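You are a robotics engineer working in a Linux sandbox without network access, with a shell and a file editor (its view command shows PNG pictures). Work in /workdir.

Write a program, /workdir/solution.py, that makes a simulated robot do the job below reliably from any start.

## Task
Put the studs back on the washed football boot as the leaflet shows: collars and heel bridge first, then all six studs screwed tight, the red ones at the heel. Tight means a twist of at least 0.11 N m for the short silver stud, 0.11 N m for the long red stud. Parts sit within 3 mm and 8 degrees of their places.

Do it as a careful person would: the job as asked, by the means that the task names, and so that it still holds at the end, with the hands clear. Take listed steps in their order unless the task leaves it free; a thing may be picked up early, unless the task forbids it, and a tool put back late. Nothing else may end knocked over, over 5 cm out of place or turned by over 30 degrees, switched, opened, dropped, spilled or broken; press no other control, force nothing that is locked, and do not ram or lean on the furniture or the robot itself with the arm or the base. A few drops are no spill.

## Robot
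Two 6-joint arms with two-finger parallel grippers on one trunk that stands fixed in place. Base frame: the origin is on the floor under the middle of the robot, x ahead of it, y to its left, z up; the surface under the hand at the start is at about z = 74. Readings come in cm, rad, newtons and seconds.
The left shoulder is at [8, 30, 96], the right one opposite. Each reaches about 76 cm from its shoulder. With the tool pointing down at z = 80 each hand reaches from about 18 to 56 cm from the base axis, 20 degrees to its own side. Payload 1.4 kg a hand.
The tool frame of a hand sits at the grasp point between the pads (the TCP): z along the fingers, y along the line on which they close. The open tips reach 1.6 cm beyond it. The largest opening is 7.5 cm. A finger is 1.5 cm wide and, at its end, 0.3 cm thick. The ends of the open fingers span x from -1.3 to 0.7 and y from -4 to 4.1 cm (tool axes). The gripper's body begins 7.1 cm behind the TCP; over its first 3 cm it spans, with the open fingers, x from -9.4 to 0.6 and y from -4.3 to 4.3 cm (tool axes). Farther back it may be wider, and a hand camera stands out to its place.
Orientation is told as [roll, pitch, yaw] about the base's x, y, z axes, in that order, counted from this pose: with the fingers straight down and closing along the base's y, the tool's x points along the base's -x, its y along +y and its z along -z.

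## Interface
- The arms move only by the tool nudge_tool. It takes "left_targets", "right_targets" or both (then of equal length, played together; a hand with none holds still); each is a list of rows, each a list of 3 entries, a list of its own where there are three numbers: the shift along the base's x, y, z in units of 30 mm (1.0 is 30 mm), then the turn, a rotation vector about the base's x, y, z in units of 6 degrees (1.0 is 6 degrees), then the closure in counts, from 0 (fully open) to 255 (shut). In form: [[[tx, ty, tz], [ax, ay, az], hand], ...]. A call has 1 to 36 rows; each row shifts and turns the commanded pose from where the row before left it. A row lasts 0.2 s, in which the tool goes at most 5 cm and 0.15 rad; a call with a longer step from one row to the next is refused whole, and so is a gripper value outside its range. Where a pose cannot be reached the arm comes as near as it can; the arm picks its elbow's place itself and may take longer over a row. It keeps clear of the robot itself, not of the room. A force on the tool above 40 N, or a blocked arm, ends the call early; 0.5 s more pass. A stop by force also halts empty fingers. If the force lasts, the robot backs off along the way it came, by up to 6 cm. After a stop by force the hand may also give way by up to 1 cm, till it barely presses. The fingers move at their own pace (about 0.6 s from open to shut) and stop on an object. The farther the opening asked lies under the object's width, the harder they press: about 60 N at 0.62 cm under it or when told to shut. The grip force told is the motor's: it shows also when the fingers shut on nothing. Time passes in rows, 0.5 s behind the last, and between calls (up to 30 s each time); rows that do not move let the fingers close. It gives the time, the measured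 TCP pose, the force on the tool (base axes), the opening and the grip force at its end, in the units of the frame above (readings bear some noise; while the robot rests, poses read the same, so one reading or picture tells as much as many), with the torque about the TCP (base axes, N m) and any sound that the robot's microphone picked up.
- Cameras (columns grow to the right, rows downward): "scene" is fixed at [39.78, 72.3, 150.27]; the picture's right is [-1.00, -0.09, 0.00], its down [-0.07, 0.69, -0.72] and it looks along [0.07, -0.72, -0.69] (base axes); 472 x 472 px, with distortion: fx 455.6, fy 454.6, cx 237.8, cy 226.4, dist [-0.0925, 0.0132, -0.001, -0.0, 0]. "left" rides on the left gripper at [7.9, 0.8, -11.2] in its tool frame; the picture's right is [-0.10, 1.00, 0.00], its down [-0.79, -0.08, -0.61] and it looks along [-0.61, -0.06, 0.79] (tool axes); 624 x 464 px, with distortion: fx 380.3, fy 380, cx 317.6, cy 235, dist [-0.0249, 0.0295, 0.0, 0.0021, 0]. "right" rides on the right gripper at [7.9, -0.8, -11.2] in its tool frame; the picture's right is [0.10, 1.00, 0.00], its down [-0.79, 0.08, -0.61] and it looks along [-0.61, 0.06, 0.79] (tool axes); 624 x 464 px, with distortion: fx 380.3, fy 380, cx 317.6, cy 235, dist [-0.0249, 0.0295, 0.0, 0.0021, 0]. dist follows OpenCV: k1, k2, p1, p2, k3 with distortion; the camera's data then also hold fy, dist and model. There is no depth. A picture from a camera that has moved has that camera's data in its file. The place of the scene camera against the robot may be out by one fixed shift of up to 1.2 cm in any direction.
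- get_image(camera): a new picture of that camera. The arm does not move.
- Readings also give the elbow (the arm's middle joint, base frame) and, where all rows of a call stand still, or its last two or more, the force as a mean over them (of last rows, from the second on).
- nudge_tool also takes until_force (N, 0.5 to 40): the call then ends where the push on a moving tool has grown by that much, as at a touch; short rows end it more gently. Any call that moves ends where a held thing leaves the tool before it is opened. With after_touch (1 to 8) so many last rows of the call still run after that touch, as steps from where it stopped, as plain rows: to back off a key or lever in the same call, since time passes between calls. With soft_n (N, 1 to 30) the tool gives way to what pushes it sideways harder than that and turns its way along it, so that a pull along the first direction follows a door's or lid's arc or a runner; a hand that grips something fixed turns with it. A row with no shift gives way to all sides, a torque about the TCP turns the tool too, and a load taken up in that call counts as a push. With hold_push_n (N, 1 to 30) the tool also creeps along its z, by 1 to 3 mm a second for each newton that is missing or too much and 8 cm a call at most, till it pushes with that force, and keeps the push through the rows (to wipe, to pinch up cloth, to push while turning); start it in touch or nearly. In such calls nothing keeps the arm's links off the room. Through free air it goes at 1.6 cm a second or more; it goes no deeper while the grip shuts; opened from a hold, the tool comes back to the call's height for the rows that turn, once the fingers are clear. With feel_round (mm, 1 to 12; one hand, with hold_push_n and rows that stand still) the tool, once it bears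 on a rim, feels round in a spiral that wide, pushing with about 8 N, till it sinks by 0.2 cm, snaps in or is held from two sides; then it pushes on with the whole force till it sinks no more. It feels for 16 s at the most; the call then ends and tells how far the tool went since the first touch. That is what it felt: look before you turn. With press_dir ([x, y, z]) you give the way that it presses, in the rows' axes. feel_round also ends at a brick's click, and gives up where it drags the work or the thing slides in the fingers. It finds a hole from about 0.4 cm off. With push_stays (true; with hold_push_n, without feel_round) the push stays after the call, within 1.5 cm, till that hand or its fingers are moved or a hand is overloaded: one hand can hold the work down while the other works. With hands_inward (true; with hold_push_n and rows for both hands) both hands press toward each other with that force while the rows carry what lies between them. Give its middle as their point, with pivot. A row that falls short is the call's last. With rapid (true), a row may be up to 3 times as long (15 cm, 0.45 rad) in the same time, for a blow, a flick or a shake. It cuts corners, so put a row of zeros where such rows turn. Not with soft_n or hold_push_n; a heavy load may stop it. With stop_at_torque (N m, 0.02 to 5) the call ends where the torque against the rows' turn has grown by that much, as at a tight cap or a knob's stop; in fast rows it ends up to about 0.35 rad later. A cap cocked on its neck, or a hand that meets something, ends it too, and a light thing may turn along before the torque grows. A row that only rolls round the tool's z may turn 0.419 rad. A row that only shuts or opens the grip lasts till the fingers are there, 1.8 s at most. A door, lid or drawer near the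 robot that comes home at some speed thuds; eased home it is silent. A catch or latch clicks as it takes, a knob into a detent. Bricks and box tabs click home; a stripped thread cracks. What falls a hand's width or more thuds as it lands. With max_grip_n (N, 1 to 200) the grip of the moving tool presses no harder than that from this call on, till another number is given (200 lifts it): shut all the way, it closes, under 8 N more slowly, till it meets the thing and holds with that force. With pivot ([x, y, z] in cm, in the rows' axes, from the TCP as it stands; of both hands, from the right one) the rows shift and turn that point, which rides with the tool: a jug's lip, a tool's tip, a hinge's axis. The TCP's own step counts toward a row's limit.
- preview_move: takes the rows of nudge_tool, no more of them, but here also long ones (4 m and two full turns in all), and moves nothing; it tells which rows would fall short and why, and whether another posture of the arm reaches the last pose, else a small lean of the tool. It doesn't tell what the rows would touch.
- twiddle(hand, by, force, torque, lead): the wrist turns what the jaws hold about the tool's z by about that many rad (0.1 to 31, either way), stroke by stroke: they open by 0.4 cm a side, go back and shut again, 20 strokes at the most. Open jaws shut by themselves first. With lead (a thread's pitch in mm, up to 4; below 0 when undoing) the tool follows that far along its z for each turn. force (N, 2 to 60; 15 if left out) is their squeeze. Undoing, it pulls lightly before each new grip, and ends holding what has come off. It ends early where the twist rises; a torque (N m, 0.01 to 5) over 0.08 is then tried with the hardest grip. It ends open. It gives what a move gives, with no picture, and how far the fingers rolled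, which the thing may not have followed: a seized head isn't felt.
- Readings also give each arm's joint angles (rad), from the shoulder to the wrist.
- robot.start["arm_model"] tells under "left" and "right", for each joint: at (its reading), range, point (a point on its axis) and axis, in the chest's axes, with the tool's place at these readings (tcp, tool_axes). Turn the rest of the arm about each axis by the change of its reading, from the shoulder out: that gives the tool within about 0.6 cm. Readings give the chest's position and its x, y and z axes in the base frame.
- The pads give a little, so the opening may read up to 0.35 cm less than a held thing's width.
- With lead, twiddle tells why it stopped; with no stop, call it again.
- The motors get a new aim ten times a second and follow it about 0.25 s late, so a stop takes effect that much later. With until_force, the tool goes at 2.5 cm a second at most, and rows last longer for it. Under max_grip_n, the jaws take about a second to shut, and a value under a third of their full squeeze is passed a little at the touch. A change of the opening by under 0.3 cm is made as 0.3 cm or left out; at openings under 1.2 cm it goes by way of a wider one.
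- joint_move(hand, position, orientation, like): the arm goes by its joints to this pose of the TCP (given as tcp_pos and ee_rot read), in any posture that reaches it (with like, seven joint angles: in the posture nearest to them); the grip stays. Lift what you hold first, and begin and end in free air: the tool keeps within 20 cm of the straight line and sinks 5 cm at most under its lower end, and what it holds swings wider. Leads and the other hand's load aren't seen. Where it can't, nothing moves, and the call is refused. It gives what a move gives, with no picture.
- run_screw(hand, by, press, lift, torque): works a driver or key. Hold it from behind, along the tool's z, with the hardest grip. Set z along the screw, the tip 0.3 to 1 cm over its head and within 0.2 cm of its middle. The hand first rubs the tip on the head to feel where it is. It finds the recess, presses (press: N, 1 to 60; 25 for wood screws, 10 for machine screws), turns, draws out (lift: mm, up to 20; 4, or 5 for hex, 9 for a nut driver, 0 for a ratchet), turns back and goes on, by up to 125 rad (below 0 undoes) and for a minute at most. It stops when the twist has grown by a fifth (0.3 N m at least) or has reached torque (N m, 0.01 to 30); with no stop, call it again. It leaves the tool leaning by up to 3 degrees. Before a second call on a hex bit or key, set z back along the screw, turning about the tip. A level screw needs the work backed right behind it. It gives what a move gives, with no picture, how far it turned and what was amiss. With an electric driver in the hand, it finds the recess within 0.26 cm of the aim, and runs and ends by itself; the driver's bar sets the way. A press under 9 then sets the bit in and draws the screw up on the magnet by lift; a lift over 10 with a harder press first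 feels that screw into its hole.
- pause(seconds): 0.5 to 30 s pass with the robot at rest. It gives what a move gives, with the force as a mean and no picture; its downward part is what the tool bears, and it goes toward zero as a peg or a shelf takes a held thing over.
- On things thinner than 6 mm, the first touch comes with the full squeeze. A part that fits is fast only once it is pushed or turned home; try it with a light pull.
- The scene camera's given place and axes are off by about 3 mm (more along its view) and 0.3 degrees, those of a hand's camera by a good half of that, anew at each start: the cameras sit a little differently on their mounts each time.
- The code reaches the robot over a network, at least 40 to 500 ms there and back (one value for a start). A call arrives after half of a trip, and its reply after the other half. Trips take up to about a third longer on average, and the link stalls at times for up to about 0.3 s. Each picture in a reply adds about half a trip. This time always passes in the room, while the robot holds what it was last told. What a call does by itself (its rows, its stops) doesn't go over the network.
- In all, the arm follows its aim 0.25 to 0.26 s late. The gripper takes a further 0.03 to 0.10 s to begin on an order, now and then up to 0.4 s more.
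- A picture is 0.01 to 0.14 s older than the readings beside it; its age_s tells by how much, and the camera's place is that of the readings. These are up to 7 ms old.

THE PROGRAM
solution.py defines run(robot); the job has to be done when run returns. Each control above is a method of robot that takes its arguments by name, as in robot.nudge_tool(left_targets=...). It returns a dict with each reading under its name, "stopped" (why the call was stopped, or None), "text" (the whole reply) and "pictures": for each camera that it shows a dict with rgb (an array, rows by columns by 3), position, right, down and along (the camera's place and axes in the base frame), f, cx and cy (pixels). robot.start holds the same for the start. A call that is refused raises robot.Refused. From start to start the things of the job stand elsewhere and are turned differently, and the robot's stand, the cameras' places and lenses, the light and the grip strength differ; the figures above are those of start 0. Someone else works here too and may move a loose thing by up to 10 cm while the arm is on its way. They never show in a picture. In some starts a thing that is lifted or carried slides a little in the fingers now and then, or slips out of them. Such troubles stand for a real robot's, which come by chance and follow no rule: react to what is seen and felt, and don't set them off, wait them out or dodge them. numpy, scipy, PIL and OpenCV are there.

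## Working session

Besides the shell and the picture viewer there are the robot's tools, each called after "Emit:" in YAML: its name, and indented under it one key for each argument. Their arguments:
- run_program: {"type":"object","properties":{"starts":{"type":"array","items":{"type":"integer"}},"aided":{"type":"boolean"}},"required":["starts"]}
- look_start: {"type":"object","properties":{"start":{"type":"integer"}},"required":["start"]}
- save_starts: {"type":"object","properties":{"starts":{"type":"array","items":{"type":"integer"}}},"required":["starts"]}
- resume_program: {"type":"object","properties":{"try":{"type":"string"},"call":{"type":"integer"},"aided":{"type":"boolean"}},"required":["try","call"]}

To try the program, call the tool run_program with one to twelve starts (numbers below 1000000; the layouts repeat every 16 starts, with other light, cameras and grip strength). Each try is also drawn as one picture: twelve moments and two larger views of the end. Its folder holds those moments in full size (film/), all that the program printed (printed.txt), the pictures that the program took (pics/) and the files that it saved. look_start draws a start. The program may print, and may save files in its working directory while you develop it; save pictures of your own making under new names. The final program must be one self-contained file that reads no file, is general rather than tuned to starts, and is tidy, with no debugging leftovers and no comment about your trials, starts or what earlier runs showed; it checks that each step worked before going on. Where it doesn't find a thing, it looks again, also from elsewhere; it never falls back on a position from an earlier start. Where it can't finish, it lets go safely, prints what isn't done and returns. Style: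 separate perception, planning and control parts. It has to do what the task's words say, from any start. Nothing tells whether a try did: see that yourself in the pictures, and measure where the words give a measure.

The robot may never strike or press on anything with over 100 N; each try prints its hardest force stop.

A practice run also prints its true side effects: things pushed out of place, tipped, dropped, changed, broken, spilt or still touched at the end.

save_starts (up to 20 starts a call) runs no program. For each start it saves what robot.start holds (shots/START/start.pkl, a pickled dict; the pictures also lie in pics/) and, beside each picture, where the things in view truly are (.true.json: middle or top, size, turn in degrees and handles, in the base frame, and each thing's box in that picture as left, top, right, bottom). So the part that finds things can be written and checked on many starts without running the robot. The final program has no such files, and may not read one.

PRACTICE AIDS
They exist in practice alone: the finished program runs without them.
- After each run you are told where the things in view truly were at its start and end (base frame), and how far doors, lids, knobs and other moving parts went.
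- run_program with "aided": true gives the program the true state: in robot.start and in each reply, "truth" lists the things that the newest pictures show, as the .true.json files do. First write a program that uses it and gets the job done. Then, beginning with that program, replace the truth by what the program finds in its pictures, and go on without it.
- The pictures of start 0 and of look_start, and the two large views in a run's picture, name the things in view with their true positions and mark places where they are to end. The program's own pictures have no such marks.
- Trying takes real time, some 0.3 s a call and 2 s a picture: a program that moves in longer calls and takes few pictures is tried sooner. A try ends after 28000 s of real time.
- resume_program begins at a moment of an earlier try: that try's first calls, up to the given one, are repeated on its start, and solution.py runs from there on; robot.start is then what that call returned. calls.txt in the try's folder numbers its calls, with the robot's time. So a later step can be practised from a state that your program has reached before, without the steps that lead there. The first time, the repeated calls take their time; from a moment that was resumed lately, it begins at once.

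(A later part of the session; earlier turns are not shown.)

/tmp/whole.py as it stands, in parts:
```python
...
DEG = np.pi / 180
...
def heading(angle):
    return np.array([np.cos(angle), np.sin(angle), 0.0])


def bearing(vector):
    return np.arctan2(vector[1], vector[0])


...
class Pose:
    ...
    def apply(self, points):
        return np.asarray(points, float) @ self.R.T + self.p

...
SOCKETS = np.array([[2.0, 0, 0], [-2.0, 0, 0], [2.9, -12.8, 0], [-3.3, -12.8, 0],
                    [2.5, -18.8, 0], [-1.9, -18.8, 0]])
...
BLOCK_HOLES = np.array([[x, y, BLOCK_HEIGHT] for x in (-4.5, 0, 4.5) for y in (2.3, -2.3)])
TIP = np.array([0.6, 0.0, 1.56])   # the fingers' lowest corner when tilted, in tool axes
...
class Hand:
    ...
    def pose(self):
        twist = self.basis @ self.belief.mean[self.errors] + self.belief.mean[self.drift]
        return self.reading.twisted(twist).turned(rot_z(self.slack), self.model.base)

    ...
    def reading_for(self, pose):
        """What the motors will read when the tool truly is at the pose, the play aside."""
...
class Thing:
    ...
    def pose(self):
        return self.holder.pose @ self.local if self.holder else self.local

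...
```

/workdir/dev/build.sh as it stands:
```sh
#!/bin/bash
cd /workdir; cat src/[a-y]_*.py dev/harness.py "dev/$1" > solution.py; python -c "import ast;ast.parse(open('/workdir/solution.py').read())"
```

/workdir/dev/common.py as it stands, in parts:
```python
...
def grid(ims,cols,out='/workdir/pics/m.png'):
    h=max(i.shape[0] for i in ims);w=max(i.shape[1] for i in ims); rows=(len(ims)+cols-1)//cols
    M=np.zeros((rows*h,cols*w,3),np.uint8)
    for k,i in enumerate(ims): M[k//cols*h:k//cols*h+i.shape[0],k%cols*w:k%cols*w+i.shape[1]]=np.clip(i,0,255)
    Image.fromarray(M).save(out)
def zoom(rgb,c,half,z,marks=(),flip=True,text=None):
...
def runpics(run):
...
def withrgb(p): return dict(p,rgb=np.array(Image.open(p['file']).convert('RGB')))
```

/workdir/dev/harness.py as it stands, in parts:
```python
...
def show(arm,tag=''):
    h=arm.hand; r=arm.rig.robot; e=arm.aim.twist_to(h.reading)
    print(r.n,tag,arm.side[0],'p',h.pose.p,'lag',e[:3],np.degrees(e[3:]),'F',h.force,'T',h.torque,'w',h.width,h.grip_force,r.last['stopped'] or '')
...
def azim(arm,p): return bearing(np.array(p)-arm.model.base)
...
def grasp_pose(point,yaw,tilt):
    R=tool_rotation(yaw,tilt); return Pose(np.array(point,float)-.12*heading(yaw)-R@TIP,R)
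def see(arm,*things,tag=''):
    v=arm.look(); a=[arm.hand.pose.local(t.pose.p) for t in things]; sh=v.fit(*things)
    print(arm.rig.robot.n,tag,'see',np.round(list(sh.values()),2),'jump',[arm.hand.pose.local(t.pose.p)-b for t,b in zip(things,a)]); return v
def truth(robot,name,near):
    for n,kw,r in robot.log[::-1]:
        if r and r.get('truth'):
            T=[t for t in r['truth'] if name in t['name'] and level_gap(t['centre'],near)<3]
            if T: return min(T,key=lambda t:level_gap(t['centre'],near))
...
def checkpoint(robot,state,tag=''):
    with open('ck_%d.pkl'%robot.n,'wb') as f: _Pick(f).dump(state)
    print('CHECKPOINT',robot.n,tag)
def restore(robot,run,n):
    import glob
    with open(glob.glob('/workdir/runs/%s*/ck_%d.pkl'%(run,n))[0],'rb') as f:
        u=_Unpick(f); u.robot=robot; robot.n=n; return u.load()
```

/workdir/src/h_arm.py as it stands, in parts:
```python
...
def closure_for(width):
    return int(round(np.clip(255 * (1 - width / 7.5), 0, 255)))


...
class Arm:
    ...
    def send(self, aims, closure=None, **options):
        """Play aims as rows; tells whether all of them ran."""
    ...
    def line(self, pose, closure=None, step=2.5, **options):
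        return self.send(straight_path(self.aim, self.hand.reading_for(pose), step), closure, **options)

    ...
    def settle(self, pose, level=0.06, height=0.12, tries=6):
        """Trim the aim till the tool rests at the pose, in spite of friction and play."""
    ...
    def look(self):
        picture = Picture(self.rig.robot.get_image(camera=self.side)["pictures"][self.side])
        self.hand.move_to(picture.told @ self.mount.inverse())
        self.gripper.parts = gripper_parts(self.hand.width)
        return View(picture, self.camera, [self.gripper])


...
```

Emit:
run_program:
  starts: [2]
  aided: true

```text
start 2: the program ran to its end; ended at 94 s after 76 calls; force stops 0; side effects: stud tip1 is still touched; picture: runs/008_start2/film.png
truly, at the start (base frame, cm): yellow stud collar middle [38.8, 19.6, 74.5], turned -72.0 degrees; yellow stud collar middle [53.8, 29.1, 74.5], turned 114.0 degrees; yellow stud collar middle [43.4, 12.7, 74.5], turned 93.0 degrees; yellow stud collar middle [43.8, 31.0, 74.5], turned 57.0 degrees; white heel bridge middle [75.6, 27.8, 74.5], turned 127.0 degrees; short silver stud middle [39.5, -23.7, 76.0], turned -68.0 degrees; short silver stud middle [41.3, -27.9, 76.0], turned -51.0 degrees; short silver stud middle [43.7, -22.0, 76.0], turned -34.0 degrees; short silver stud middle [45.4, -26.2, 76.0], turned -17.0 degrees; long red stud middle [47.9, -20.3, 76.3], turned 0.0 degrees; long red stud middle [49.6, -24.6, 76.3], turned 17.0 degrees; stud block middle [44.6, -24.1, 75.0], turned -68.0 degrees; leaflet middle [72.0, -2.7, 87.3], turned -86.0 degrees
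truly, at the end (base frame, cm): yellow stud collar middle [38.8, 19.6, 74.5], turned -72.0 degrees; yellow stud collar middle [53.8, 29.1, 74.5], turned 114.0 degrees; yellow stud collar middle [43.4, 12.7, 74.5], turned 93.0 degrees; yellow stud collar middle [46.7, -1.0, 89.8], turned 11.0 degrees; white heel bridge middle [75.6, 27.8, 74.5], turned 127.0 degrees; short silver stud middle [39.5, -23.6, 76.0], turned -68.0 degrees; short silver stud middle [46.7, -1.0, 90.8], turned 31.0 degrees; short silver stud middle [43.7, -22.0, 76.0], turned -34.0 degrees; short silver stud middle [45.4, -26.2, 76.0], turned -17.0 degrees; long red stud middle [47.9, -20.3, 76.3], turned 0.0 degrees; long red stud middle [49.6, -24.6, 76.3], turned 17.0 degrees; leaflet middle [72.0, -2.7, 87.3], turned -86.0 degrees; stud block middle [44.6, -24.1, 75.0], turned -68.0 degrees
    80.71] lag [-0.16 -0.01 -0.22] [ 0.09  0.12 -0.02] F [ 1.5 -0.9 -1.6] T [ 0.02 -0.08  0.  ] w 1.32 14.4 
59  see [0.91] jump [array([-0.  ,  0.01, -0.  ])]
{'name': 'short silver stud', 'centre': [41.2, -27.9, 78.9], 'size': [1.6, 1.4, 2.3], 'yaw': -51.0, 'tilt': 0, 'foot_top_z': [77.8, 80.1]}
63  see [1. 1. 1. 1. 1.] jump [array([-0.52, -0.4 ,  0.94]), array([-0.5 , -0.26,  0.91])]
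65  see [1. 1. 1.] jump [array([-0.06, -0.21,  0.18]), array([-0.09, -0.31,  0.12])]
True
68  see [1.   1.   0.92] jump [array([-0.01, -0.03,  0.02]), array([ 0.  , -0.03,  0.03])]
True
69  see [1.   1.   0.83] jump [array([-0., -0.,  0.]), array([-0.  ,  0.  ,  0.01])]
69 off [ 0.02 -0.03  2.42] r p [46.44 -1.35 93.93] lag [ 0.   -0.04  0.16] [0.15 0.24 0.  ] F [-0.5 -0.4  0.7] T [0.02 0.07 0.01] w 1.32 14.1 
[46.58 -0.79 92.06] {'name': 'short silver stud', 'centre': [46.5, -1.0, 91.8], 'size': [1.6, 1.4, 2.3], 'yaw': 31.0, 'tilt': 1, 'foot_top_z': [90.7, 93.0]} {'name': 'yellow stud collar', 'centre': [46.6, -1.0, 89.8], 'size': [2.1, 2.1, 1.0], 'yaw': 11.0, 'tilt': 0, 'foot_top_z': [89.3, 90.3]}
CHECKPOINT 69 
70 off [-0.02 -0.01  2.18] r p [46.41 -1.33 93.69] lag [-0.04 -0.02  0.17] [0.28 0.21 0.03] F [ 0.3  0.5 -0.3] T [-0.02  0.01 -0.03] w 1.32 14.4 
71 off [0.01 0.   1.94] r p [46.43 -1.32 93.45] lag [-0.04  0.02  0.18] [0.28 0.21 0.03] F [1.  0.1 0.5] T [0.   0.06 0.  ] w 1.32 14.9 
72 off [0.06 0.03 1.68] r p [46.48 -1.29 93.19] lag [ 0.05 -0.01  0.17] [0.29 0.17 0.05] F [3.3 1.3 2.2] T [ 0.    0.06 -0.01] w 1.32 14.5 
73 off [0.19 0.01 1.55] r p [46.59 -1.32 93.05] lag [0.08 0.07 0.29] [ 0.38 -0.5   0.03] F [7.4 3.  2. ] T [-0.05  0.14  0.02] w 1.32 14.5 
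74 off [0.16 0.04 1.5 ] r p [46.56 -1.29 93.01] lag [0.1  0.04 0.49] [ 0.49 -0.41 -0.01] F [2.1 0.4 2.3] T [-0.04 -0.07 -0.03] w 1.32 14.5 
75 off [0.17 0.05 1.48] r p [46.57 -1.28 92.98] lag [0.09 0.07 0.72] [ 0.61 -0.58 -0.04] F [ 1.9 -0.1  3.8] T [-0.08 -0.02 -0.03] w 1.32 14.2 
76  see [1.   0.84 0.83 0.93 0.75] jump [array([-0.04,  0.02,  0.08]), array([-0.03, -0.01,  0.11])]
76 off [ 0.18 -0.05  1.48] r p [46.58 -1.4  92.89] lag [ 0.14 -0.02  0.64] [ 0.49 -0.54  0.05] F [ 1.9 -0.1  3.8] T [-0.08 -0.02 -0.03] w 1.32 14.2 
{'name': 'short silver stud', 'centre': [46.7, -1.0, 90.8], 'size': [1.6, 1.4, 2.3], 'yaw': 31.0, 'tilt': 0, 'foot_top_z': [89.7, 92.0]} {'name': 'yellow stud collar', 'centre': [46.7, -1.0, 89.8], 'size': [2.1, 2.1, 1.0], 'yaw': 11.0, 'tilt': 0, 'foot_top_z': [89.3, 90.3]}
CHECKPOINT 76
```

```bash
cd /workdir/runs; cat $(ls -d */ | tail -1)printed.txt
```

```text
4  see [1. 1. 1. 1. 1.] jump [array([-0.29, -0.26,  0.29])]
6  see [1.   0.94 0.91 0.9  0.9 ] jump [array([ 0.1 , -0.16, -0.12])]
8  see [1.   0.94 1.   1.  ] jump [array([ 0.07, -0.01,  0.01])]
11  see [0.94] jump [array([ 0.78, -0.14, -0.12])]
{'name': 'yellow stud collar', 'centre': [43.8, 31.0, 74.5], 'size': [2.1, 2.1, 1.0], 'yaw': 57.0, 'tilt': 0, 'foot_top_z': [74.0, 75.0]}
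13  see [0.97] jump [array([-0.08, -0.06, -0.12])]
True
16  l p [42.88 30.88 75.91] lag [ 0.15 -0.12  0.33] [ 0.08 -0.34 -0.17] F [ 0.1 -0.2  2.3] T [0.1  0.06 0.09] w 4.0 0.0 
17  see [0.94] jump [array([0.01, 0.04, 0.08])]
True
20 miss [ 0.01  0.05 -0.11] l p [42.8  30.88 75.88] lag [ 0.14 -0.29  0.72] [-0.12 -0.32 -0.19] F [-3.9 -1.7 10.4] T [0.23 0.22 0.08] w 4.0 0.1 
21  l p [43.13 31.21 75.89] lag [0.47 0.04 0.76] [ 0.45 -1.15  0.04] F [-1.4 -1.2  3.9] T [ 0.01  0.08 -0.01] w 1.97 15.3 
[ 0.92 -0.29  1.65]
22  see [0.72] jump [array([0.08, 0.24, 0.05])]
24  see [0.66] jump [array([ 0.02,  0.  , -0.01])]
[ 1.02 -0.04  1.69] [1.01 5.57 0.36]
26  see [0.78] jump [array([ 0.,  0., -0.])]
28  see [0.95 1.   0.94 0.22] jump [array([-0.03, -0.11,  0.  ]), array([ 0.02,  0.01, -0.04])]
30  see [0.94 1.   0.68 0.24 0.83] jump [array([ 0.  , -0.01,  0.  ]), array([ 0.03,  0.01, -0.04])]
True
32  see [0.94 1.   1.   0.3 ] jump [array([-0.02, -0.01, -0.02]), array([ 0.02,  0.01, -0.03])]
32 off [0.01 0.01 0.92] l p [45.98 -1.01 92.75] lag [0.07 0.12 0.27] [-0.17 -0.22  0.22] F [ 0.5 -0.3  0.6] T [ 0.02  0.01 -0.01] w 1.94 12.7 
True
33  see [1.   1.   0.3  0.92] jump [array([ 0.  , -0.01, -0.01]), array([ 0.02,  0.  , -0.03])]
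33 off [-0.01  0.04  0.92] l p [45.98 -1.01 92.74] lag [0.07 0.12 0.26] [-0.17 -0.21  0.22] F [ 0.5 -0.3  0.6] T [ 0.02  0.01 -0.01] w 1.94 12.7 
CHECKPOINT 33 
34 off [-0.03  0.04  0.77] l p [45.95 -1.   92.59] lag [0.01 0.09 0.36] [-0.22 -0.27  0.25] F [ 0.3 -0.4  1.4] T [ 0.    0.04 -0.01] w 1.94 12.8 
35 off [-0.04  0.02  0.52] l p [45.94 -1.03 92.33] lag [-0.    0.07  0.35] [-0.22 -0.27  0.25] F [-0.3  1.8  0.3] T [0.03 0.07 0.04] w 1.94 12.8 
36 off [ 0.01 -0.04  0.31] l p [45.99 -1.08 92.13] lag [0.05 0.02 0.4 ] [-0.35 -0.46  0.19] F [-0.1  1.   1.4] T [0.03 0.05 0.01] w 1.94 12.4 
37 off [ 0.09 -0.15  0.21] l p [46.06 -1.19 92.02] lag [ 0.17 -0.02  0.55] [-0.62 -0.69  0.12] F [-0.1  0.1  1.1] T [0.05 0.06 0.02] w 1.94 12.2 
38 off [ 0.16 -0.2  -0.05] l p [46.12 -1.23 91.76] lag [ 0.2  -0.1   0.54] [-0.71 -0.84  0.12] F [-0.1  0.1  1.6] T [0.04 0.11 0.  ] w 1.92 12.1 
39 off [ 0.17 -0.22 -0.09] l p [46.13 -1.25 91.72] lag [ 0.19 -0.14  0.75] [-0.71 -0.84  0.12] F [ 1.3 -0.3  3.8] T [ 0.04  0.17 -0.01] w 1.92 12.5 
40  see [0.3  1.   0.93 0.92] jump [array([ 0.04, -0.04,  0.03]), array([ 0.02,  0.  , -0.02])]
40 off [ 0.21 -0.21 -0.05] l p [46.17 -1.25 91.77] lag [ 0.23 -0.12  0.75] [-0.72 -0.8   0.13] F [ 1.3 -0.3  3.8] T [ 0.04  0.17 -0.01] w 1.92 12.5 
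43  see [1.   1.   0.92 1.  ] jump [array([-0.07,  0.  , -0.05]), array([ 0.08,  0.03, -0.05])]
[ 0.12 -0.1  -0.13] {'name': 'yellow stud collar', 'centre': [46.6, -1.0, 89.8], 'size': [2.1, 2.1, 1.0], 'yaw': 11.0, 'tilt': 0, 'foot_top_z': [89.3, 90.3]}
46  see [1.] jump [array([ 0.37, -0.43,  0.37])]
48  see [0.97] jump [array([-0.13, -0.1 ,  0.03])]
[ 41.34 -27.87  76.  ] {'name': 'short silver stud', 'centre': [41.3, -27.9, 76.0], 'size': [1.6, 1.4, 2.3], 'yaw': -51.0, 'tilt': 0, 'foot_top_z': [74.9, 77.2]}
50  see [0.94] jump [array([0.04, 0.08, 0.06])]
True
55  see [0.91] jump [array([ 0.04, -0.01,  0.01])]
True
55 miss [-0.02 -0.01 -0.03] r p [ 40.74 -27.97  77.76] lag [-0.11 -0.02 -0.17] [0.02 0.31 0.27] F [ 2.3 -0.1 -2.2] T [ 0.01 -0.01  0.04] w 3.05 0.0 
CHECKPOINT 55 
56  r p [ 40.85 -27.97  77.88] lag [ 0.01 -0.07 -0.05] [ 0.13 -0.1  -0.07] F [0.6 1.1 0.1] T [ 0.   -0.04  0.  ] w 1.32 14.6 
57  see [0.94] jump [array([0.01, 0.01, 0.  ])]
[0.83 0.01 1.75]
58  r p [ 40.67 -28.    80.71] lag [-0.16 -0.01 -0.22] [ 0.09  0.12 -0.02] F [ 1.5 -0.9 -1.6] T [ 0.02 -0.08  0.  ] w 1.32 14.4 
59  see [0.91] jump [array([-0.  ,  0.01, -0.  ])]
{'name': 'short silver stud', 'centre': [41.2, -27.9, 78.9], 'size': [1.6, 1.4, 2.3], 'yaw': -51.0, 'tilt': 0, 'foot_top_z': [77.8, 80.1]}
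63  see [1. 1. 1. 1. 1.] jump [array([-0.52, -0.4 ,  0.94]), array([-0.5 , -0.26,  0.91])]
65  see [1. 1. 1.] jump [array([-0.06, -0.21,  0.18]), array([-0.09, -0.31,  0.12])]
True
68  see [1.   1.   0.92] jump [array([-0.01, -0.03,  0.02]), array([ 0.  , -0.03,  0.03])]
True
69  see [1.   1.   0.83] jump [array([-0., -0.,  0.]), array([-0.  ,  0.  ,  0.01])]
69 off [ 0.02 -0.03  2.42] r p [46.44 -1.35 93.93] lag [ 0.   -0.04  0.16] [0.15 0.24 0.  ] F [-0.5 -0.4  0.7] T [0.02 0.07 0.01] w 1.32 14.1 
[46.58 -0.79 92.06] {'name': 'short silver stud', 'centre': [46.5, -1.0, 91.8], 'size': [1.6, 1.4, 2.3], 'yaw': 31.0, 'tilt': 1, 'foot_top_z': [90.7, 93.0]} {'name': 'yellow stud collar', 'centre': [46.6, -1.0, 89.8], 'size': [2.1, 2.1, 1.0], 'yaw': 11.0, 'tilt': 0, 'foot_top_z': [89.3, 90.3]}
CHECKPOINT 69 
70 off [-0.02 -0.01  2.18] r p [46.41 -1.33 93.69] lag [-0.04 -0.02  0.17] [0.28 0.21 0.03] F [ 0.3  0.5 -0.3] T [-0.02  0.01 -0.03] w 1.32 14.4 
71 off [0.01 0.   1.94] r p [46.43 -1.32 93.45] lag [-0.04  0.02  0.18] [0.28 0.21 0.03] F [1.  0.1 0.5] T [0.   0.06 0.  ] w 1.32 14.9 
72 off [0.06 0.03 1.68] r p [46.48 -1.29 93.19] lag [ 0.05 -0.01  0.17] [0.29 0.17 0.05] F [3.3 1.3 2.2] T [ 0.    0.06 -0.01] w 1.32 14.5 
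73 off [0.19 0.01 1.55] r p [46.59 -1.32 93.05] lag [0.08 0.07 0.29] [ 0.38 -0.5   0.03] F [7.4 3.  2. ] T [-0.05  0.14  0.02] w 1.32 14.5 
74 off [0.16 0.04 1.5 ] r p [46.56 -1.29 93.01] lag [0.1  0.04 0.49] [ 0.49 -0.41 -0.01] F [2.1 0.4 2.3] T [-0.04 -0.07 -0.03] w 1.32 14.5 
75 off [0.17 0.05 1.48] r p [46.57 -1.28 92.98] lag [0.09 0.07 0.72] [ 0.61 -0.58 -0.04] F [ 1.9 -0.1  3.8] T [-0.08 -0.02 -0.03] w 1.32 14.2 
76  see [1.   0.84 0.83 0.93 0.75] jump [array([-0.04,  0.02,  0.08]), array([-0.03, -0.01,  0.11])]
76 off [ 0.18 -0.05  1.48] r p [46.58 -1.4  92.89] lag [ 0.14 -0.02  0.64] [ 0.49 -0.54  0.05] F [ 1.9 -0.1  3.8] T [-0.08 -0.02 -0.03] w 1.32 14.2 
{'name': 'short silver stud', 'centre': [46.7, -1.0, 90.8], 'size': [1.6, 1.4, 2.3], 'yaw': 31.0, 'tilt': 0, 'foot_top_z': [89.7, 92.0]} {'name': 'yellow stud collar', 'centre': [46.7, -1.0, 89.8], 'size': [2.1, 2.1, 1.0], 'yaw': 11.0, 'tilt': 0, 'foot_top_z': [89.3, 90.3]}
CHECKPOINT 76 
```

```bash
cd /workdir/dev; cat > t11.py <<'E'
from common import *
import sys
P=runpics(sys.argv[1]); want=list(map(int,sys.argv[2:]))
ims=[]
for c,p,r,n in P:
    if n in want or not want: ims.append(zoom(withrgb(p)['rgb'],np.array([318,175]),65,3,text=str(n)))
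grid(ims,4)
E
python t11.py 008 17 22 24 33 40 43 55 57 59 61 69 76
```

```text
(no output)
```

View /workdir/pics/m.png

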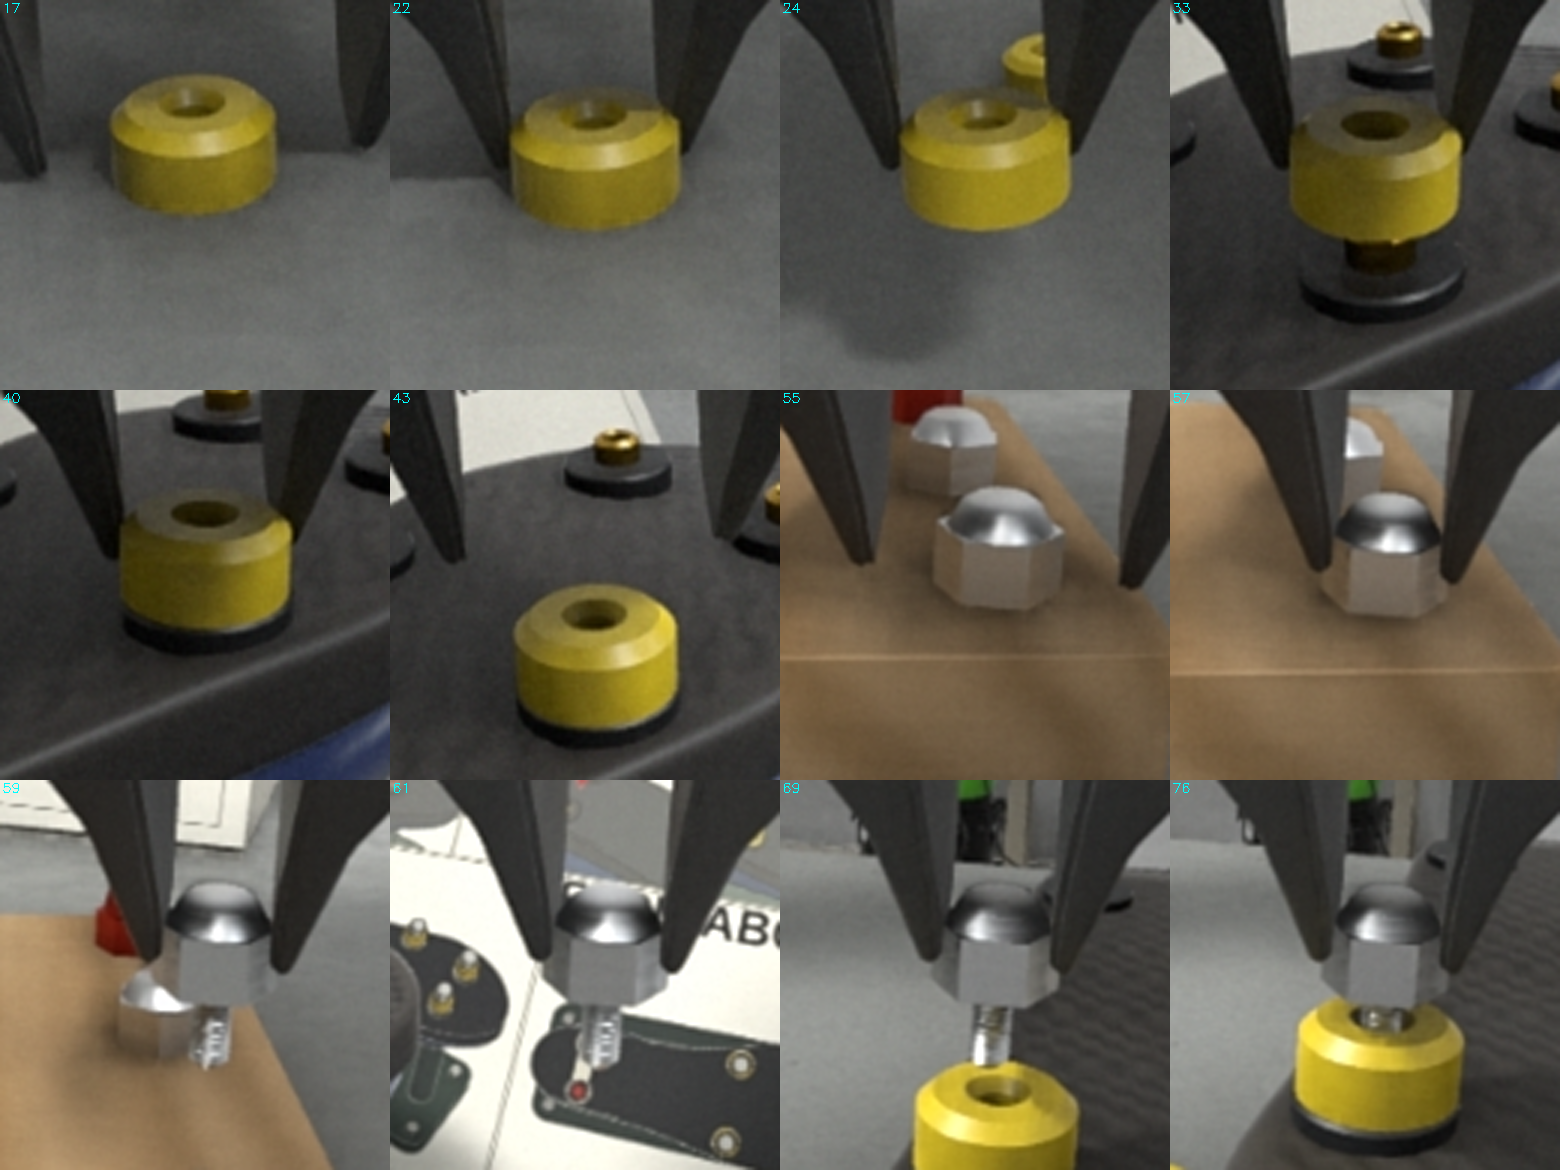

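```bash
cd /workdir/dev; cat > x3.py <<'E'
def main(robot):
    rig,boot,collar,block=restore(robot,'008',55); R=rig.arms['right']
    hole=lambda: block.pose.apply(BLOCK_HOLES[1]); tilt=40*DEG
    for d in (0,10,20,30,40,50,60):
        t=truth(robot,'silver',hole()); yaw=(9+d)*DEG
        g=lambda h: grasp_pose(hole()+[0,0,h],yaw,tilt)
        R.line(g(.6)); see(R,block); R.settle(g(.2),level=.1)
        for f in (6,15,40):
            R.send([R.aim]*3,255,max_grip_n=f); t2=truth(robot,'silver',hole()); show(R,'yaw %d before %s after %s tilt %s'%(9+d,t['yaw'],t2['yaw'],t2['tilt']))
        R.look(); R.send([R.aim]*2,closure_for(3)); print(truth(robot,'silver',hole()))
E
./build.sh x3.py
```

```text
(no output)
```

Emit:
resume_program:
  try: "008_start2"
  call: 55
  aided: true

```text
start 2: the program ran to its end; ended at 152 s after 66 calls; force stops 0; side effects: none; picture: runs/009_start2/film.png
truly, at the start (base frame, cm): yellow stud collar middle [38.8, 19.6, 74.5], turned -72.0 degrees; yellow stud collar middle [53.8, 29.1, 74.5], turned 114.0 degrees; yellow stud collar middle [43.4, 12.7, 74.5], turned 93.0 degrees; yellow stud collar middle [43.8, 31.0, 74.5], turned 57.0 degrees; white heel bridge middle [75.6, 27.8, 74.5], turned 127.0 degrees; short silver stud middle [39.5, -23.7, 76.0], turned -68.0 degrees; short silver stud middle [41.3, -27.9, 76.0], turned -51.0 degrees; short silver stud middle [43.7, -22.0, 76.0], turned -34.0 degrees; short silver stud middle [45.4, -26.2, 76.0], turned -17.0 degrees; long red stud middle [47.9, -20.3, 76.3], turned 0.0 degrees; long red stud middle [49.6, -24.6, 76.3], turned 17.0 degrees; stud block middle [44.6, -24.1, 75.0], turned -68.0 degrees; leaflet middle [72.0, -2.7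, 87.3], turned -86.0 degrees
truly, at the end (base frame, cm): yellow stud collar middle [38.8, 19.6, 74.5], turned -72.0 degrees; yellow stud collar middle [53.8, 29.1, 74.5], turned 114.0 degrees; yellow stud collar middle [43.4, 12.7, 74.5], turned 93.0 degrees; yellow stud collar middle [46.6, -1.0, 89.8], turned 11.0 degrees; white heel bridge middle [75.6, 27.8, 74.5], turned 127.0 degrees; short silver stud middle [39.6, -23.7, 76.0], turned -68.0 degrees; short silver stud middle [41.4, -27.9, 76.0], turned 11.0 degrees; short silver stud middle [43.7, -22.0, 76.0], turned -34.0 degrees; short silver stud middle [45.5, -26.2, 76.0], turned -17.0 degrees; long red stud middle [47.9, -20.3, 76.3], turned 0.0 degrees; long red stud middle [49.6, -24.6, 76.3], turned 17.0 degrees; stud block middle [44.6, -24.1, 75.0], turned -68.0 degrees; leaflet middle [72.0, -2.7, 87.3], turned -86.0 degrees
 -30.0 after -22.0 tilt 2 r p [ 40.85 -28.06  77.76] lag [0.05 0.03 0.07] [ 0.07 -0.11  0.06] F [-0.3  0.3  0. ] T [-0.01 -0.04  0.03] w 1.32 16.1 
93 yaw 39 before -30.0 after -22.0 tilt 2 r p [ 40.85 -28.06  77.76] lag [0.05 0.02 0.07] [ 0.07 -0.11  0.06] F [0.4 0.6 0.4] T [ 0.02 -0.02  0.05] w 1.3 33.5 
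{'name': 'short silver stud', 'centre': [41.2, -27.9, 76.0], 'size': [1.6, 1.4, 2.3], 'yaw': -22.0, 'tilt': 0, 'foot_top_z': [74.9, 77.2]}
97  see [0.87] jump [array([ 0.02, -0.02,  0.02])]
100 yaw 49 before -22.0 after -11.0 tilt 0 r p [ 40.95 -28.33  77.78] lag [-0.02  0.03  0.07] [ 0.05 -0.03  0.12] F [-1.   0.2  0.1] T [ 0.02  0.   -0.02] w 1.35 7.1 
101 yaw 49 before -22.0 after -11.0 tilt 0 r p [ 41.   -28.32  77.77] lag [0.03 0.05 0.07] [ 0.09 -0.18  0.16] F [-0.3 -0.8  0.9] T [-0.02 -0.02  0.04] w 1.32 16.3 
102 yaw 49 before -22.0 after -11.0 tilt 0 r p [ 40.99 -28.35  77.77] lag [0.02 0.01 0.07] [ 0.03 -0.25  0.09] F [0.4 0.6 1.1] T [-0.04  0.03 -0.01] w 1.27 34.0 
{'name': 'short silver stud', 'centre': [41.3, -28.0, 76.0], 'size': [1.6, 1.4, 2.3], 'yaw': -11.0, 'tilt': 0, 'foot_top_z': [74.9, 77.2]}
106  see [0.84] jump [array([ 0.  , -0.04,  0.02])]
108 yaw 59 before -11.0 after -4.0 tilt 2 r p [ 41.1  -28.37  77.73] lag [0.02 0.01 0.02] [ 0.11 -0.16  0.1 ] F [ 0.5 -0.2  0.5] T [-0.03  0.01 -0.05] w 1.35 9.2 
109 yaw 59 before -11.0 after -4.0 tilt 2 r p [ 41.1  -28.37  77.73] lag [0.02 0.03 0.02] [ 0.11 -0.16  0.1 ] F [-0.2  0.1  0. ] T [-0.02 -0.01 -0.02] w 1.32 16.2 
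110 yaw 59 before -11.0 after -3.0 tilt 2 r p [ 41.1  -28.39  77.73] lag [ 0.02 -0.01  0.02] [ 0.17 -0.29  0.14] F [-1.2 -0.4  0.4] T [ 0.01  0.02 -0.05] w 1.3 33.8 
{'name': 'short silver stud', 'centre': [41.4, -27.9, 76.0], 'size': [1.6, 1.4, 2.3], 'yaw': -3.0, 'tilt': 0, 'foot_top_z': [74.9, 77.2]}
114  see [0.94] jump [array([ 0.03, -0.06,  0.01])]
117 yaw 69 before -3.0 after 11.0 tilt 2 r p [ 41.2  -28.43  77.78] lag [-0.04  0.06  0.04] [-0.01  0.13  0.08] F [-1.3  0.5  1.3] T [ 0.   -0.04  0.  ] w 1.32 8.5 
118 yaw 69 before -3.0 after 11.0 tilt 2 r p [ 41.2  -28.43  77.79] lag [-0.04  0.07  0.05] [-0.01  0.13  0.08] F [-1.1  0.2  0.3] T [ 0.04 -0.06  0.04] w 1.32 16.1 
119 yaw 69 before -3.0 after 10.0 tilt 2 r p [ 41.2  -28.49  77.85] lag [-0.04 -0.    0.11] [-0.05  0.19 -0.  ] F [-1.9  0.5  0.1] T [-0.05  0.    0.  ] w 1.3 33.4 
{'name': 'short silver stud', 'centre': [41.4, -27.9, 76.0], 'size': [1.6, 1.4, 2.3], 'yaw': 11.0, 'tilt': 0, 'foot_top_z': [74.9, 77.2]}
```

```bash
cd /workdir/runs; cat $(ls -d */ | tail -1)printed.txt | cut -c1-220; ls $(ls -d */ | tail -1)pics | head
```

```text
57  see [0.91] jump [array([ 0.02,  0.02, -0.  ])]
60 yaw 9 before -51.0 after -51.0 tilt 0 r p [ 40.7  -27.99  77.7 ] lag [0.06 0.02 0.07] [ 0.16 -0.22  0.11] F [ 0.4 -0.1  1.5] T [0.01 0.   0.01] w 1.32 10.5 
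61 yaw 9 before -51.0 after -51.0 tilt 0 r p [ 40.69 -27.99  77.7 ] lag [0.05 0.02 0.07] [ 0.16 -0.22  0.11] F [ 0.4 -0.5  0.5] T [-0.02  0.02  0.04] w 1.32 10.0 
62 yaw 9 before -51.0 after -51.0 tilt 0 r p [ 40.69 -27.99  77.7 ] lag [0.05 0.01 0.07] [ 0.16 -0.22  0.11] F [-0.1  0.5  0.4] T [-0.03  0.06 -0.01] w 1.27 36.6 
{'name': 'short silver stud', 'centre': [41.3, -27.9, 76.0], 'size': [1.6, 1.4, 2.3], 'yaw': -51.0, 'tilt': 0, 'foot_top_z': [74.9, 77.2]}
66  see [0.97] jump [array([ 0.02, -0.05,  0.04])]
69 yaw 19 before -51.0 after -41.0 tilt 0 r p [ 40.89 -28.11  77.73] lag [0.02 0.05 0.01] [-0.21 -0.27  0.04] F [-0.3 -0.4  0.6] T [ 0.    0.02 -0.04] w 1.35 6.9 
70 yaw 19 before -51.0 after -41.0 tilt 0 r p [ 40.89 -28.11  77.73] lag [0.02 0.06 0.01] [-0.21 -0.27  0.1 ] F [ 0.1  0.3 -0.1] T [0.   0.   0.02] w 1.32 16.0 
71 yaw 19 before -51.0 after -41.0 tilt 0 r p [ 40.89 -28.11  77.74] lag [0.02 0.07 0.02] [-0.21 -0.27  0.1 ] F [-0.7  0.4 -0.7] T [-0.01 -0.03 -0.03] w 1.27 33.9 
{'name': 'short silver stud', 'centre': [41.3, -28.0, 76.0], 'size': [1.6, 1.4, 2.3], 'yaw': -41.0, 'tilt': 0, 'foot_top_z': [74.9, 77.2]}
75  see [0.86] jump [array([-0.  , -0.04,  0.06])]
80 yaw 29 before -41.0 after -30.0 tilt 2 r p [ 40.88 -28.19  77.8 ] lag [0.07 0.09 0.1 ] [ 0.05 -0.13  0.04] F [-0.5 -0.4 -0.3] T [0.01 0.   0.  ] w 1.32 8.9 
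81 yaw 29 before -41.0 after -30.0 tilt 2 r p [ 40.89 -28.18  77.8 ] lag [0.09 0.04 0.1 ] [ 0.1  -0.3  -0.05] F [0.4 0.3 1.4] T [-0.02  0.    0.  ] w 1.32 16.3 
82 yaw 29 before -41.0 after -30.0 tilt 2 r p [ 40.87 -28.18  77.8 ] lag [0.07 0.05 0.1 ] [ 0.09 -0.1  -0.03] F [-1.   0.1  0.2] T [ 0.    0.02 -0.02] w 1.3 34.2 
{'name': 'short silver stud', 'centre': [41.2, -28.0, 76.0], 'size': [1.6, 1.4, 2.3], 'yaw': -30.0, 'tilt': 0, 'foot_top_z': [74.9, 77.2]}
86  see [0.9] jump [array([ 0.05, -0.01,  0.02])]
91 yaw 39 before -30.0 after -22.0 tilt 2 r p [ 40.87 -28.05  77.76] lag [ 0.07 -0.    0.07] [ 0.08 -0.32  0.07] F [ 0.7 -0.3  0.6] T [0.   0.04 0.02] w 1.35 8.9 
92 yaw 39 before -30.0 after -22.0 tilt 2 r p [ 40.85 -28.06  77.76] lag [0.05 0.03 0.07] [ 0.07 -0.11  0.06] F [-0.3  0.3  0. ] T [-0.01 -0.04  0.03] w 1.32 16.1 
93 yaw 39 before -30.0 after -22.0 tilt 2 r p [ 40.85 -28.06  77.76] lag [0.05 0.02 0.07] [ 0.07 -0.11  0.06] F [0.4 0.6 0.4] T [ 0.02 -0.02  0.05] w 1.3 33.5 
{'name': 'short silver stud', 'centre': [41.2, -27.9, 76.0], 'size': [1.6, 1.4, 2.3], 'yaw': -22.0, 'tilt': 0, 'foot_top_z': [74.9, 77.2]}
97  see [0.87] jump [array([ 0.02, -0.02,  0.02])]
100 yaw 49 before -22.0 after -11.0 tilt 0 r p [ 40.95 -28.33  77.78] lag [-0.02  0.03  0.07] [ 0.05 -0.03  0.12] F [-1.   0.2  0.1] T [ 0.02  0.   -0.02] w 1.35 7.1 
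101 yaw 49 before -22.0 after -11.0 tilt 0 r p [ 41.   -28.32  77.77] lag [0.03 0.05 0.07] [ 0.09 -0.18  0.16] F [-0.3 -0.8  0.9] T [-0.02 -0.02  0.04] w 1.32 16.3 
102 yaw 49 before -22.0 after -11.0 tilt 0 r p [ 40.99 -28.35  77.77] lag [0.02 0.01 0.07] [ 0.03 -0.25  0.09] F [0.4 0.6 1.1] T [-0.04  0.03 -0.01] w 1.27 34.0 
{'name': 'short silver stud', 'centre': [41.3, -28.0, 76.0], 'size': [1.6, 1.4, 2.3], 'yaw': -11.0, 'tilt': 0, 'foot_top_z': [74.9, 77.2]}
106  see [0.84] jump [array([ 0.  , -0.04,  0.02])]
108 yaw 59 before -11.0 after -4.0 tilt 2 r p [ 41.1  -28.37  77.73] lag [0.02 0.01 0.02] [ 0.11 -0.16  0.1 ] F [ 0.5 -0.2  0.5] T [-0.03  0.01 -0.05] w 1.35 9.2 
109 yaw 59 before -11.0 after -4.0 tilt 2 r p [ 41.1  -28.37  77.73] lag [0.02 0.03 0.02] [ 0.11 -0.16  0.1 ] F [-0.2  0.1  0. ] T [-0.02 -0.01 -0.02] w 1.32 16.2 
110 yaw 59 before -11.0 after -3.0 tilt 2 r p [ 41.1  -28.39  77.73] lag [ 0.02 -0.01  0.02] [ 0.17 -0.29  0.14] F [-1.2 -0.4  0.4] T [ 0.01  0.02 -0.05] w 1.3 33.8 
{'name': 'short silver stud', 'centre': [41.4, -27.9, 76.0], 'size': [1.6, 1.4, 2.3], 'yaw': -3.0, 'tilt': 0, 'foot_top_z': [74.9, 77.2]}
114  see [0.94] jump [array([ 0.03, -0.06,  0.01])]
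117 yaw 69 before -3.0 after 11.0 tilt 2 r p [ 41.2  -28.43  77.78] lag [-0.04  0.06  0.04] [-0.01  0.13  0.08] F [-1.3  0.5  1.3] T [ 0.   -0.04  0.  ] w 1.32 8.5 
118 yaw 69 before -3.0 after 11.0 tilt 2 r p [ 41.2  -28.43  77.79] lag [-0.04  0.07  0.05] [-0.01  0.13  0.08] F [-1.1  0.2  0.3] T [ 0.04 -0.06  0.04] w 1.32 16.1 
119 yaw 69 before -3.0 after 10.0 tilt 2 r p [ 41.2  -28.49  77.85] lag [-0.04 -0.    0.11] [-0.05  0.19 -0.  ] F [-1.9  0.5  0.1] T [-0.05  0.    0.  ] w 1.3 33.4 
{'name': 'short silver stud', 'centre': [41.4, -27.9, 76.0], 'size': [1.6, 1.4, 2.3], 'yaw': 11.0, 'tilt': 0, 'foot_top_z': [74.9, 77.2]}
066_right.json
066_right.png
069_right.json
069_right.png
076_right.json
076_right.png
080_right.json
080_right.png
087_right.json
087_right.png
```

```bash
cd /workdir/dev; cat > x4.py <<'E'
def main(robot):
    rig,boot,collar,block,stud=restore(robot,'008',76); R=rig.arms['right']
    seat=lambda: boot.pose.apply(SOCKETS[3]); tilt=40*DEG; az=azim(R,seat())
    def T(tag):
        t=truth(robot,'silver',seat()); c=truth(robot,'collar',seat())
        show(R,'%s %s y%s t%s col %s tip %s'%(tag,t['centre'],t['yaw'],t['tilt'],c['yaw'],R.hand.pose.apply(TIP)+.12*heading(bearing(-R.hand.pose.R[:,0]))-seat()))
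        txt=robot.last['text'].split('\n'); ex=[l for l in txt if not l.startswith(('left','right_','chest','time','right joints'))]
        if ex: print('   ',ex)
    def arc(a,b,h,closure,step=7,**kw):
        n=int(np.ceil(abs(b-a)/step)); hs=np.linspace(*h,n+1)
        return R.send([R.hand.reading_for(grasp_pose(seat()+[0,0,hs[k]],az+(a+(b-a)*k/n)*DEG,tilt)) for k in range(1,n+1)],closure,**kw)
    T('start')
    for a in range(55,-65,-20): arc(a,a-20,(1.3,1.3),255); T('turn')
    h=1.65
    for s in range(18):
        R.send([R.aim],closure_for(2.4)); T('open')
        arc(-65,55,(h+.3,h+.3),closure_for(2.4)); T('back')
        if s%4==0: see(R,boot,collar)
        R.settle(grasp_pose(seat()+[0,0,h],az+55*DEG,tilt),level=.15,height=.15); T('set')
        R.send([R.aim],255,max_grip_n=15); T('grip')
        checkpoint(robot,(rig,boot,collar,block,stud))
        arc(55,-5,(h,h),255); T('half')
        arc(-5,-65,(h,h),255); T('TURN %d'%s)
        h=max(h-.025,1.25)
E
./build.sh x4.py
```

```text
(no output)
```

Emit:
resume_program:
  try: "008_start2"
  call: 76
  aided: true

```text
start 2: the program ran to its end; ended at 374 s after 130 calls; force stops 0; side effects: stud tip1 is still touched; picture: runs/010_start2/film.png
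truly, at the start (base frame, cm): yellow stud collar middle [38.8, 19.6, 74.5], turned -72.0 degrees; yellow stud collar middle [53.8, 29.1, 74.5], turned 114.0 degrees; yellow stud collar middle [43.4, 12.7, 74.5], turned 93.0 degrees; yellow stud collar middle [43.8, 31.0, 74.5], turned 57.0 degrees; white heel bridge middle [75.6, 27.8, 74.5], turned 127.0 degrees; short silver stud middle [39.5, -23.7, 76.0], turned -68.0 degrees; short silver stud middle [41.3, -27.9, 76.0], turned -51.0 degrees; short silver stud middle [43.7, -22.0, 76.0], turned -34.0 degrees; short silver stud middle [45.4, -26.2, 76.0], turned -17.0 degrees; long red stud middle [47.9, -20.3, 76.3], turned 0.0 degrees; long red stud middle [49.6, -24.6, 76.3], turned 17.0 degrees; stud block middle [44.6, -24.1, 75.0], turned -68.0 degrees; leaflet middle [72.0, -2.7, 87.3], turned -86.0 degrees
truly, at the end (base frame, cm): yellow stud collar middle [38.8, 19.6, 74.5], turned -72.0 degrees; yellow stud collar middle [53.8, 29.1, 74.5], turned 114.0 degrees; yellow stud collar middle [43.4, 12.7, 74.5], turned 93.0 degrees; yellow stud collar middle [46.7, -0.9, 89.8], turned -4.0 degrees; white heel bridge middle [75.6, 27.8, 74.5], turned 127.0 degrees; short silver stud middle [46.7, -1.0, 90.3], turned 17.0 degrees; short silver stud middle [43.7, -22.0, 76.0], turned -34.0 degrees; short silver stud middle [45.4, -26.2, 76.0], turned -17.0 degrees; long red stud middle [47.9, -20.3, 76.3], turned 0.0 degrees; long red stud middle [49.6, -24.6, 76.3], turned 17.0 degrees; leaflet middle [72.0, -2.7, 87.3], turned -86.0 degrees; stud block middle [44.6, -24.1, 75.0], turned -68.0 degrees
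 lag [0.02 0.15 0.01] [0.1  0.11 0.13] F [ 1.   1.3 -0.3] T [0.03 0.06 0.02] w 2.4 0.1 
194 back [46.7, -1.0, 90.4] y150.0 t0 col -2.0 tip [-0.19  0.32  1.71] r p [46.37 -1.13 92.81] lag [-0.11  0.21  0.16] [-0.08 -0.08 -0.04] F [-4.5 -1.8 -1.5] T [-0.01 -0.03 -0.04] w 2.4 0.2 
195  see [1.   0.84 0.72 1.   0.75] jump [array([-0.06, -0.01, -0.  ]), array([-0.05, -0.02,  0.01])]
197 set [46.7, -1.0, 90.4] y150.0 t0 col -2.0 tip [-0.03 -0.05  1.12] r p [46.54 -1.5  92.22] lag [-0.04  0.18  0.27] [-0.21 -0.23 -0.07] F [4.  1.6 1.4] T [-0.05  0.05 -0.07] w 2.4 0.0 
198 grip [46.6, -1.0, 90.4] y150.0 t0 col 0.0 tip [-0.08 -0.02  1.17] r p [46.49 -1.48 92.27] lag [0. 0. 0.] [0. 0. 0.] F [-1.1 -0.4 -1.3] T [-0.02  0.03 -0.03] w 1.32 11.6 stopped in row 1 (right hand): the held thing left the tool; the commanded pose is now the measured one
    ['stopped in row 1 (right hand): the held thing left the tool; the commanded pose is now the measured one']
CHECKPOINT 198 
199 half [46.7, -1.0, 90.4] y91.0 t0 col -4.0 tip [-0.03 -0.12  1.17] r p [45.97 -1.24 92.27] lag [-0.11 -0.02 -0.09] [-0.14  0.41  0.42] F [-4.2 -4.1 -0.7] T [-0.02 -0.05  0.12] w 1.32 11.7 
200 TURN 16 [46.7, -1.0, 90.3] y32.0 t0 col -4.0 tip [-0.01 -0.02  1.23] r p [45.98 -0.49 92.33] lag [-0.08  0.07 -0.03] [0.34 0.32 0.58] F [-4.2 -6.5 -1.7] T [0.06 0.04 0.07] w 1.32 11.6 
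201 open [46.6, -1.0, 90.3] y32.0 t0 col -4.0 tip [-0.01 -0.01  1.26] r p [45.98 -0.49 92.36] lag [-0.05  0.03  0.  ] [0.29 0.41 0.51] F [-0.4 -0.8 -0.3] T [0.   0.06 0.06] w 2.43 0.1 
202 back [46.6, -1.0, 90.3] y32.0 t0 col -4.0 tip [-0.1   0.11  1.72] r p [46.46 -1.35 92.82] lag [-0.02 -0.01  0.17] [ 0.38 -0.33 -0.09] F [-6.  -2.1 -1.6] T [-0.02 -0.05 -0.07] w 2.43 0.0 
203 set [46.6, -1.0, 90.3] y32.0 t0 col -4.0 tip [-0.04  0.02  1.33] r p [46.53 -1.42 92.43] lag [-0.07  0.01  0.25] [ 0.09 -0.12 -0.02] F [2.  0.1 0.8] T [ 0.    0.08 -0.01] w 2.43 0.0 
204 grip [46.7, -1.0, 90.3] y32.0 t0 col -4.0 tip [-0.01  0.04  1.33] r p [46.56 -1.41 92.43] lag [-0.04  0.02  0.25] [ 0.21 -0.21  0.03] F [-2.  -0.8 -0.3] T [-0.04 -0.09  0.04] w 1.32 15.7 
CHECKPOINT 204 
205 half [46.7, -1.0, 90.3] y17.0 t0 col -4.0 tip [ 0.18 -0.01  1.31] r p [46.16 -1.15 92.4 ] lag [0.09 0.09 0.05] [ 0.44 -0.2   0.14] F [-0.5 -0.7  0.9] T [ 0.04 -0.04  0.02] w 1.43 14.1 
206 TURN 17 [46.6, -1.0, 90.3] y17.0 t0 col -4.0 tip [ 0.09 -0.04  1.37] r p [46.07 -0.51 92.47] lag [0.01 0.06 0.11] [0.46 0.07 0.15] F [-1.6 -4.5 -0.6] T [0.08 0.   0.02] w 1.43 14.4
```

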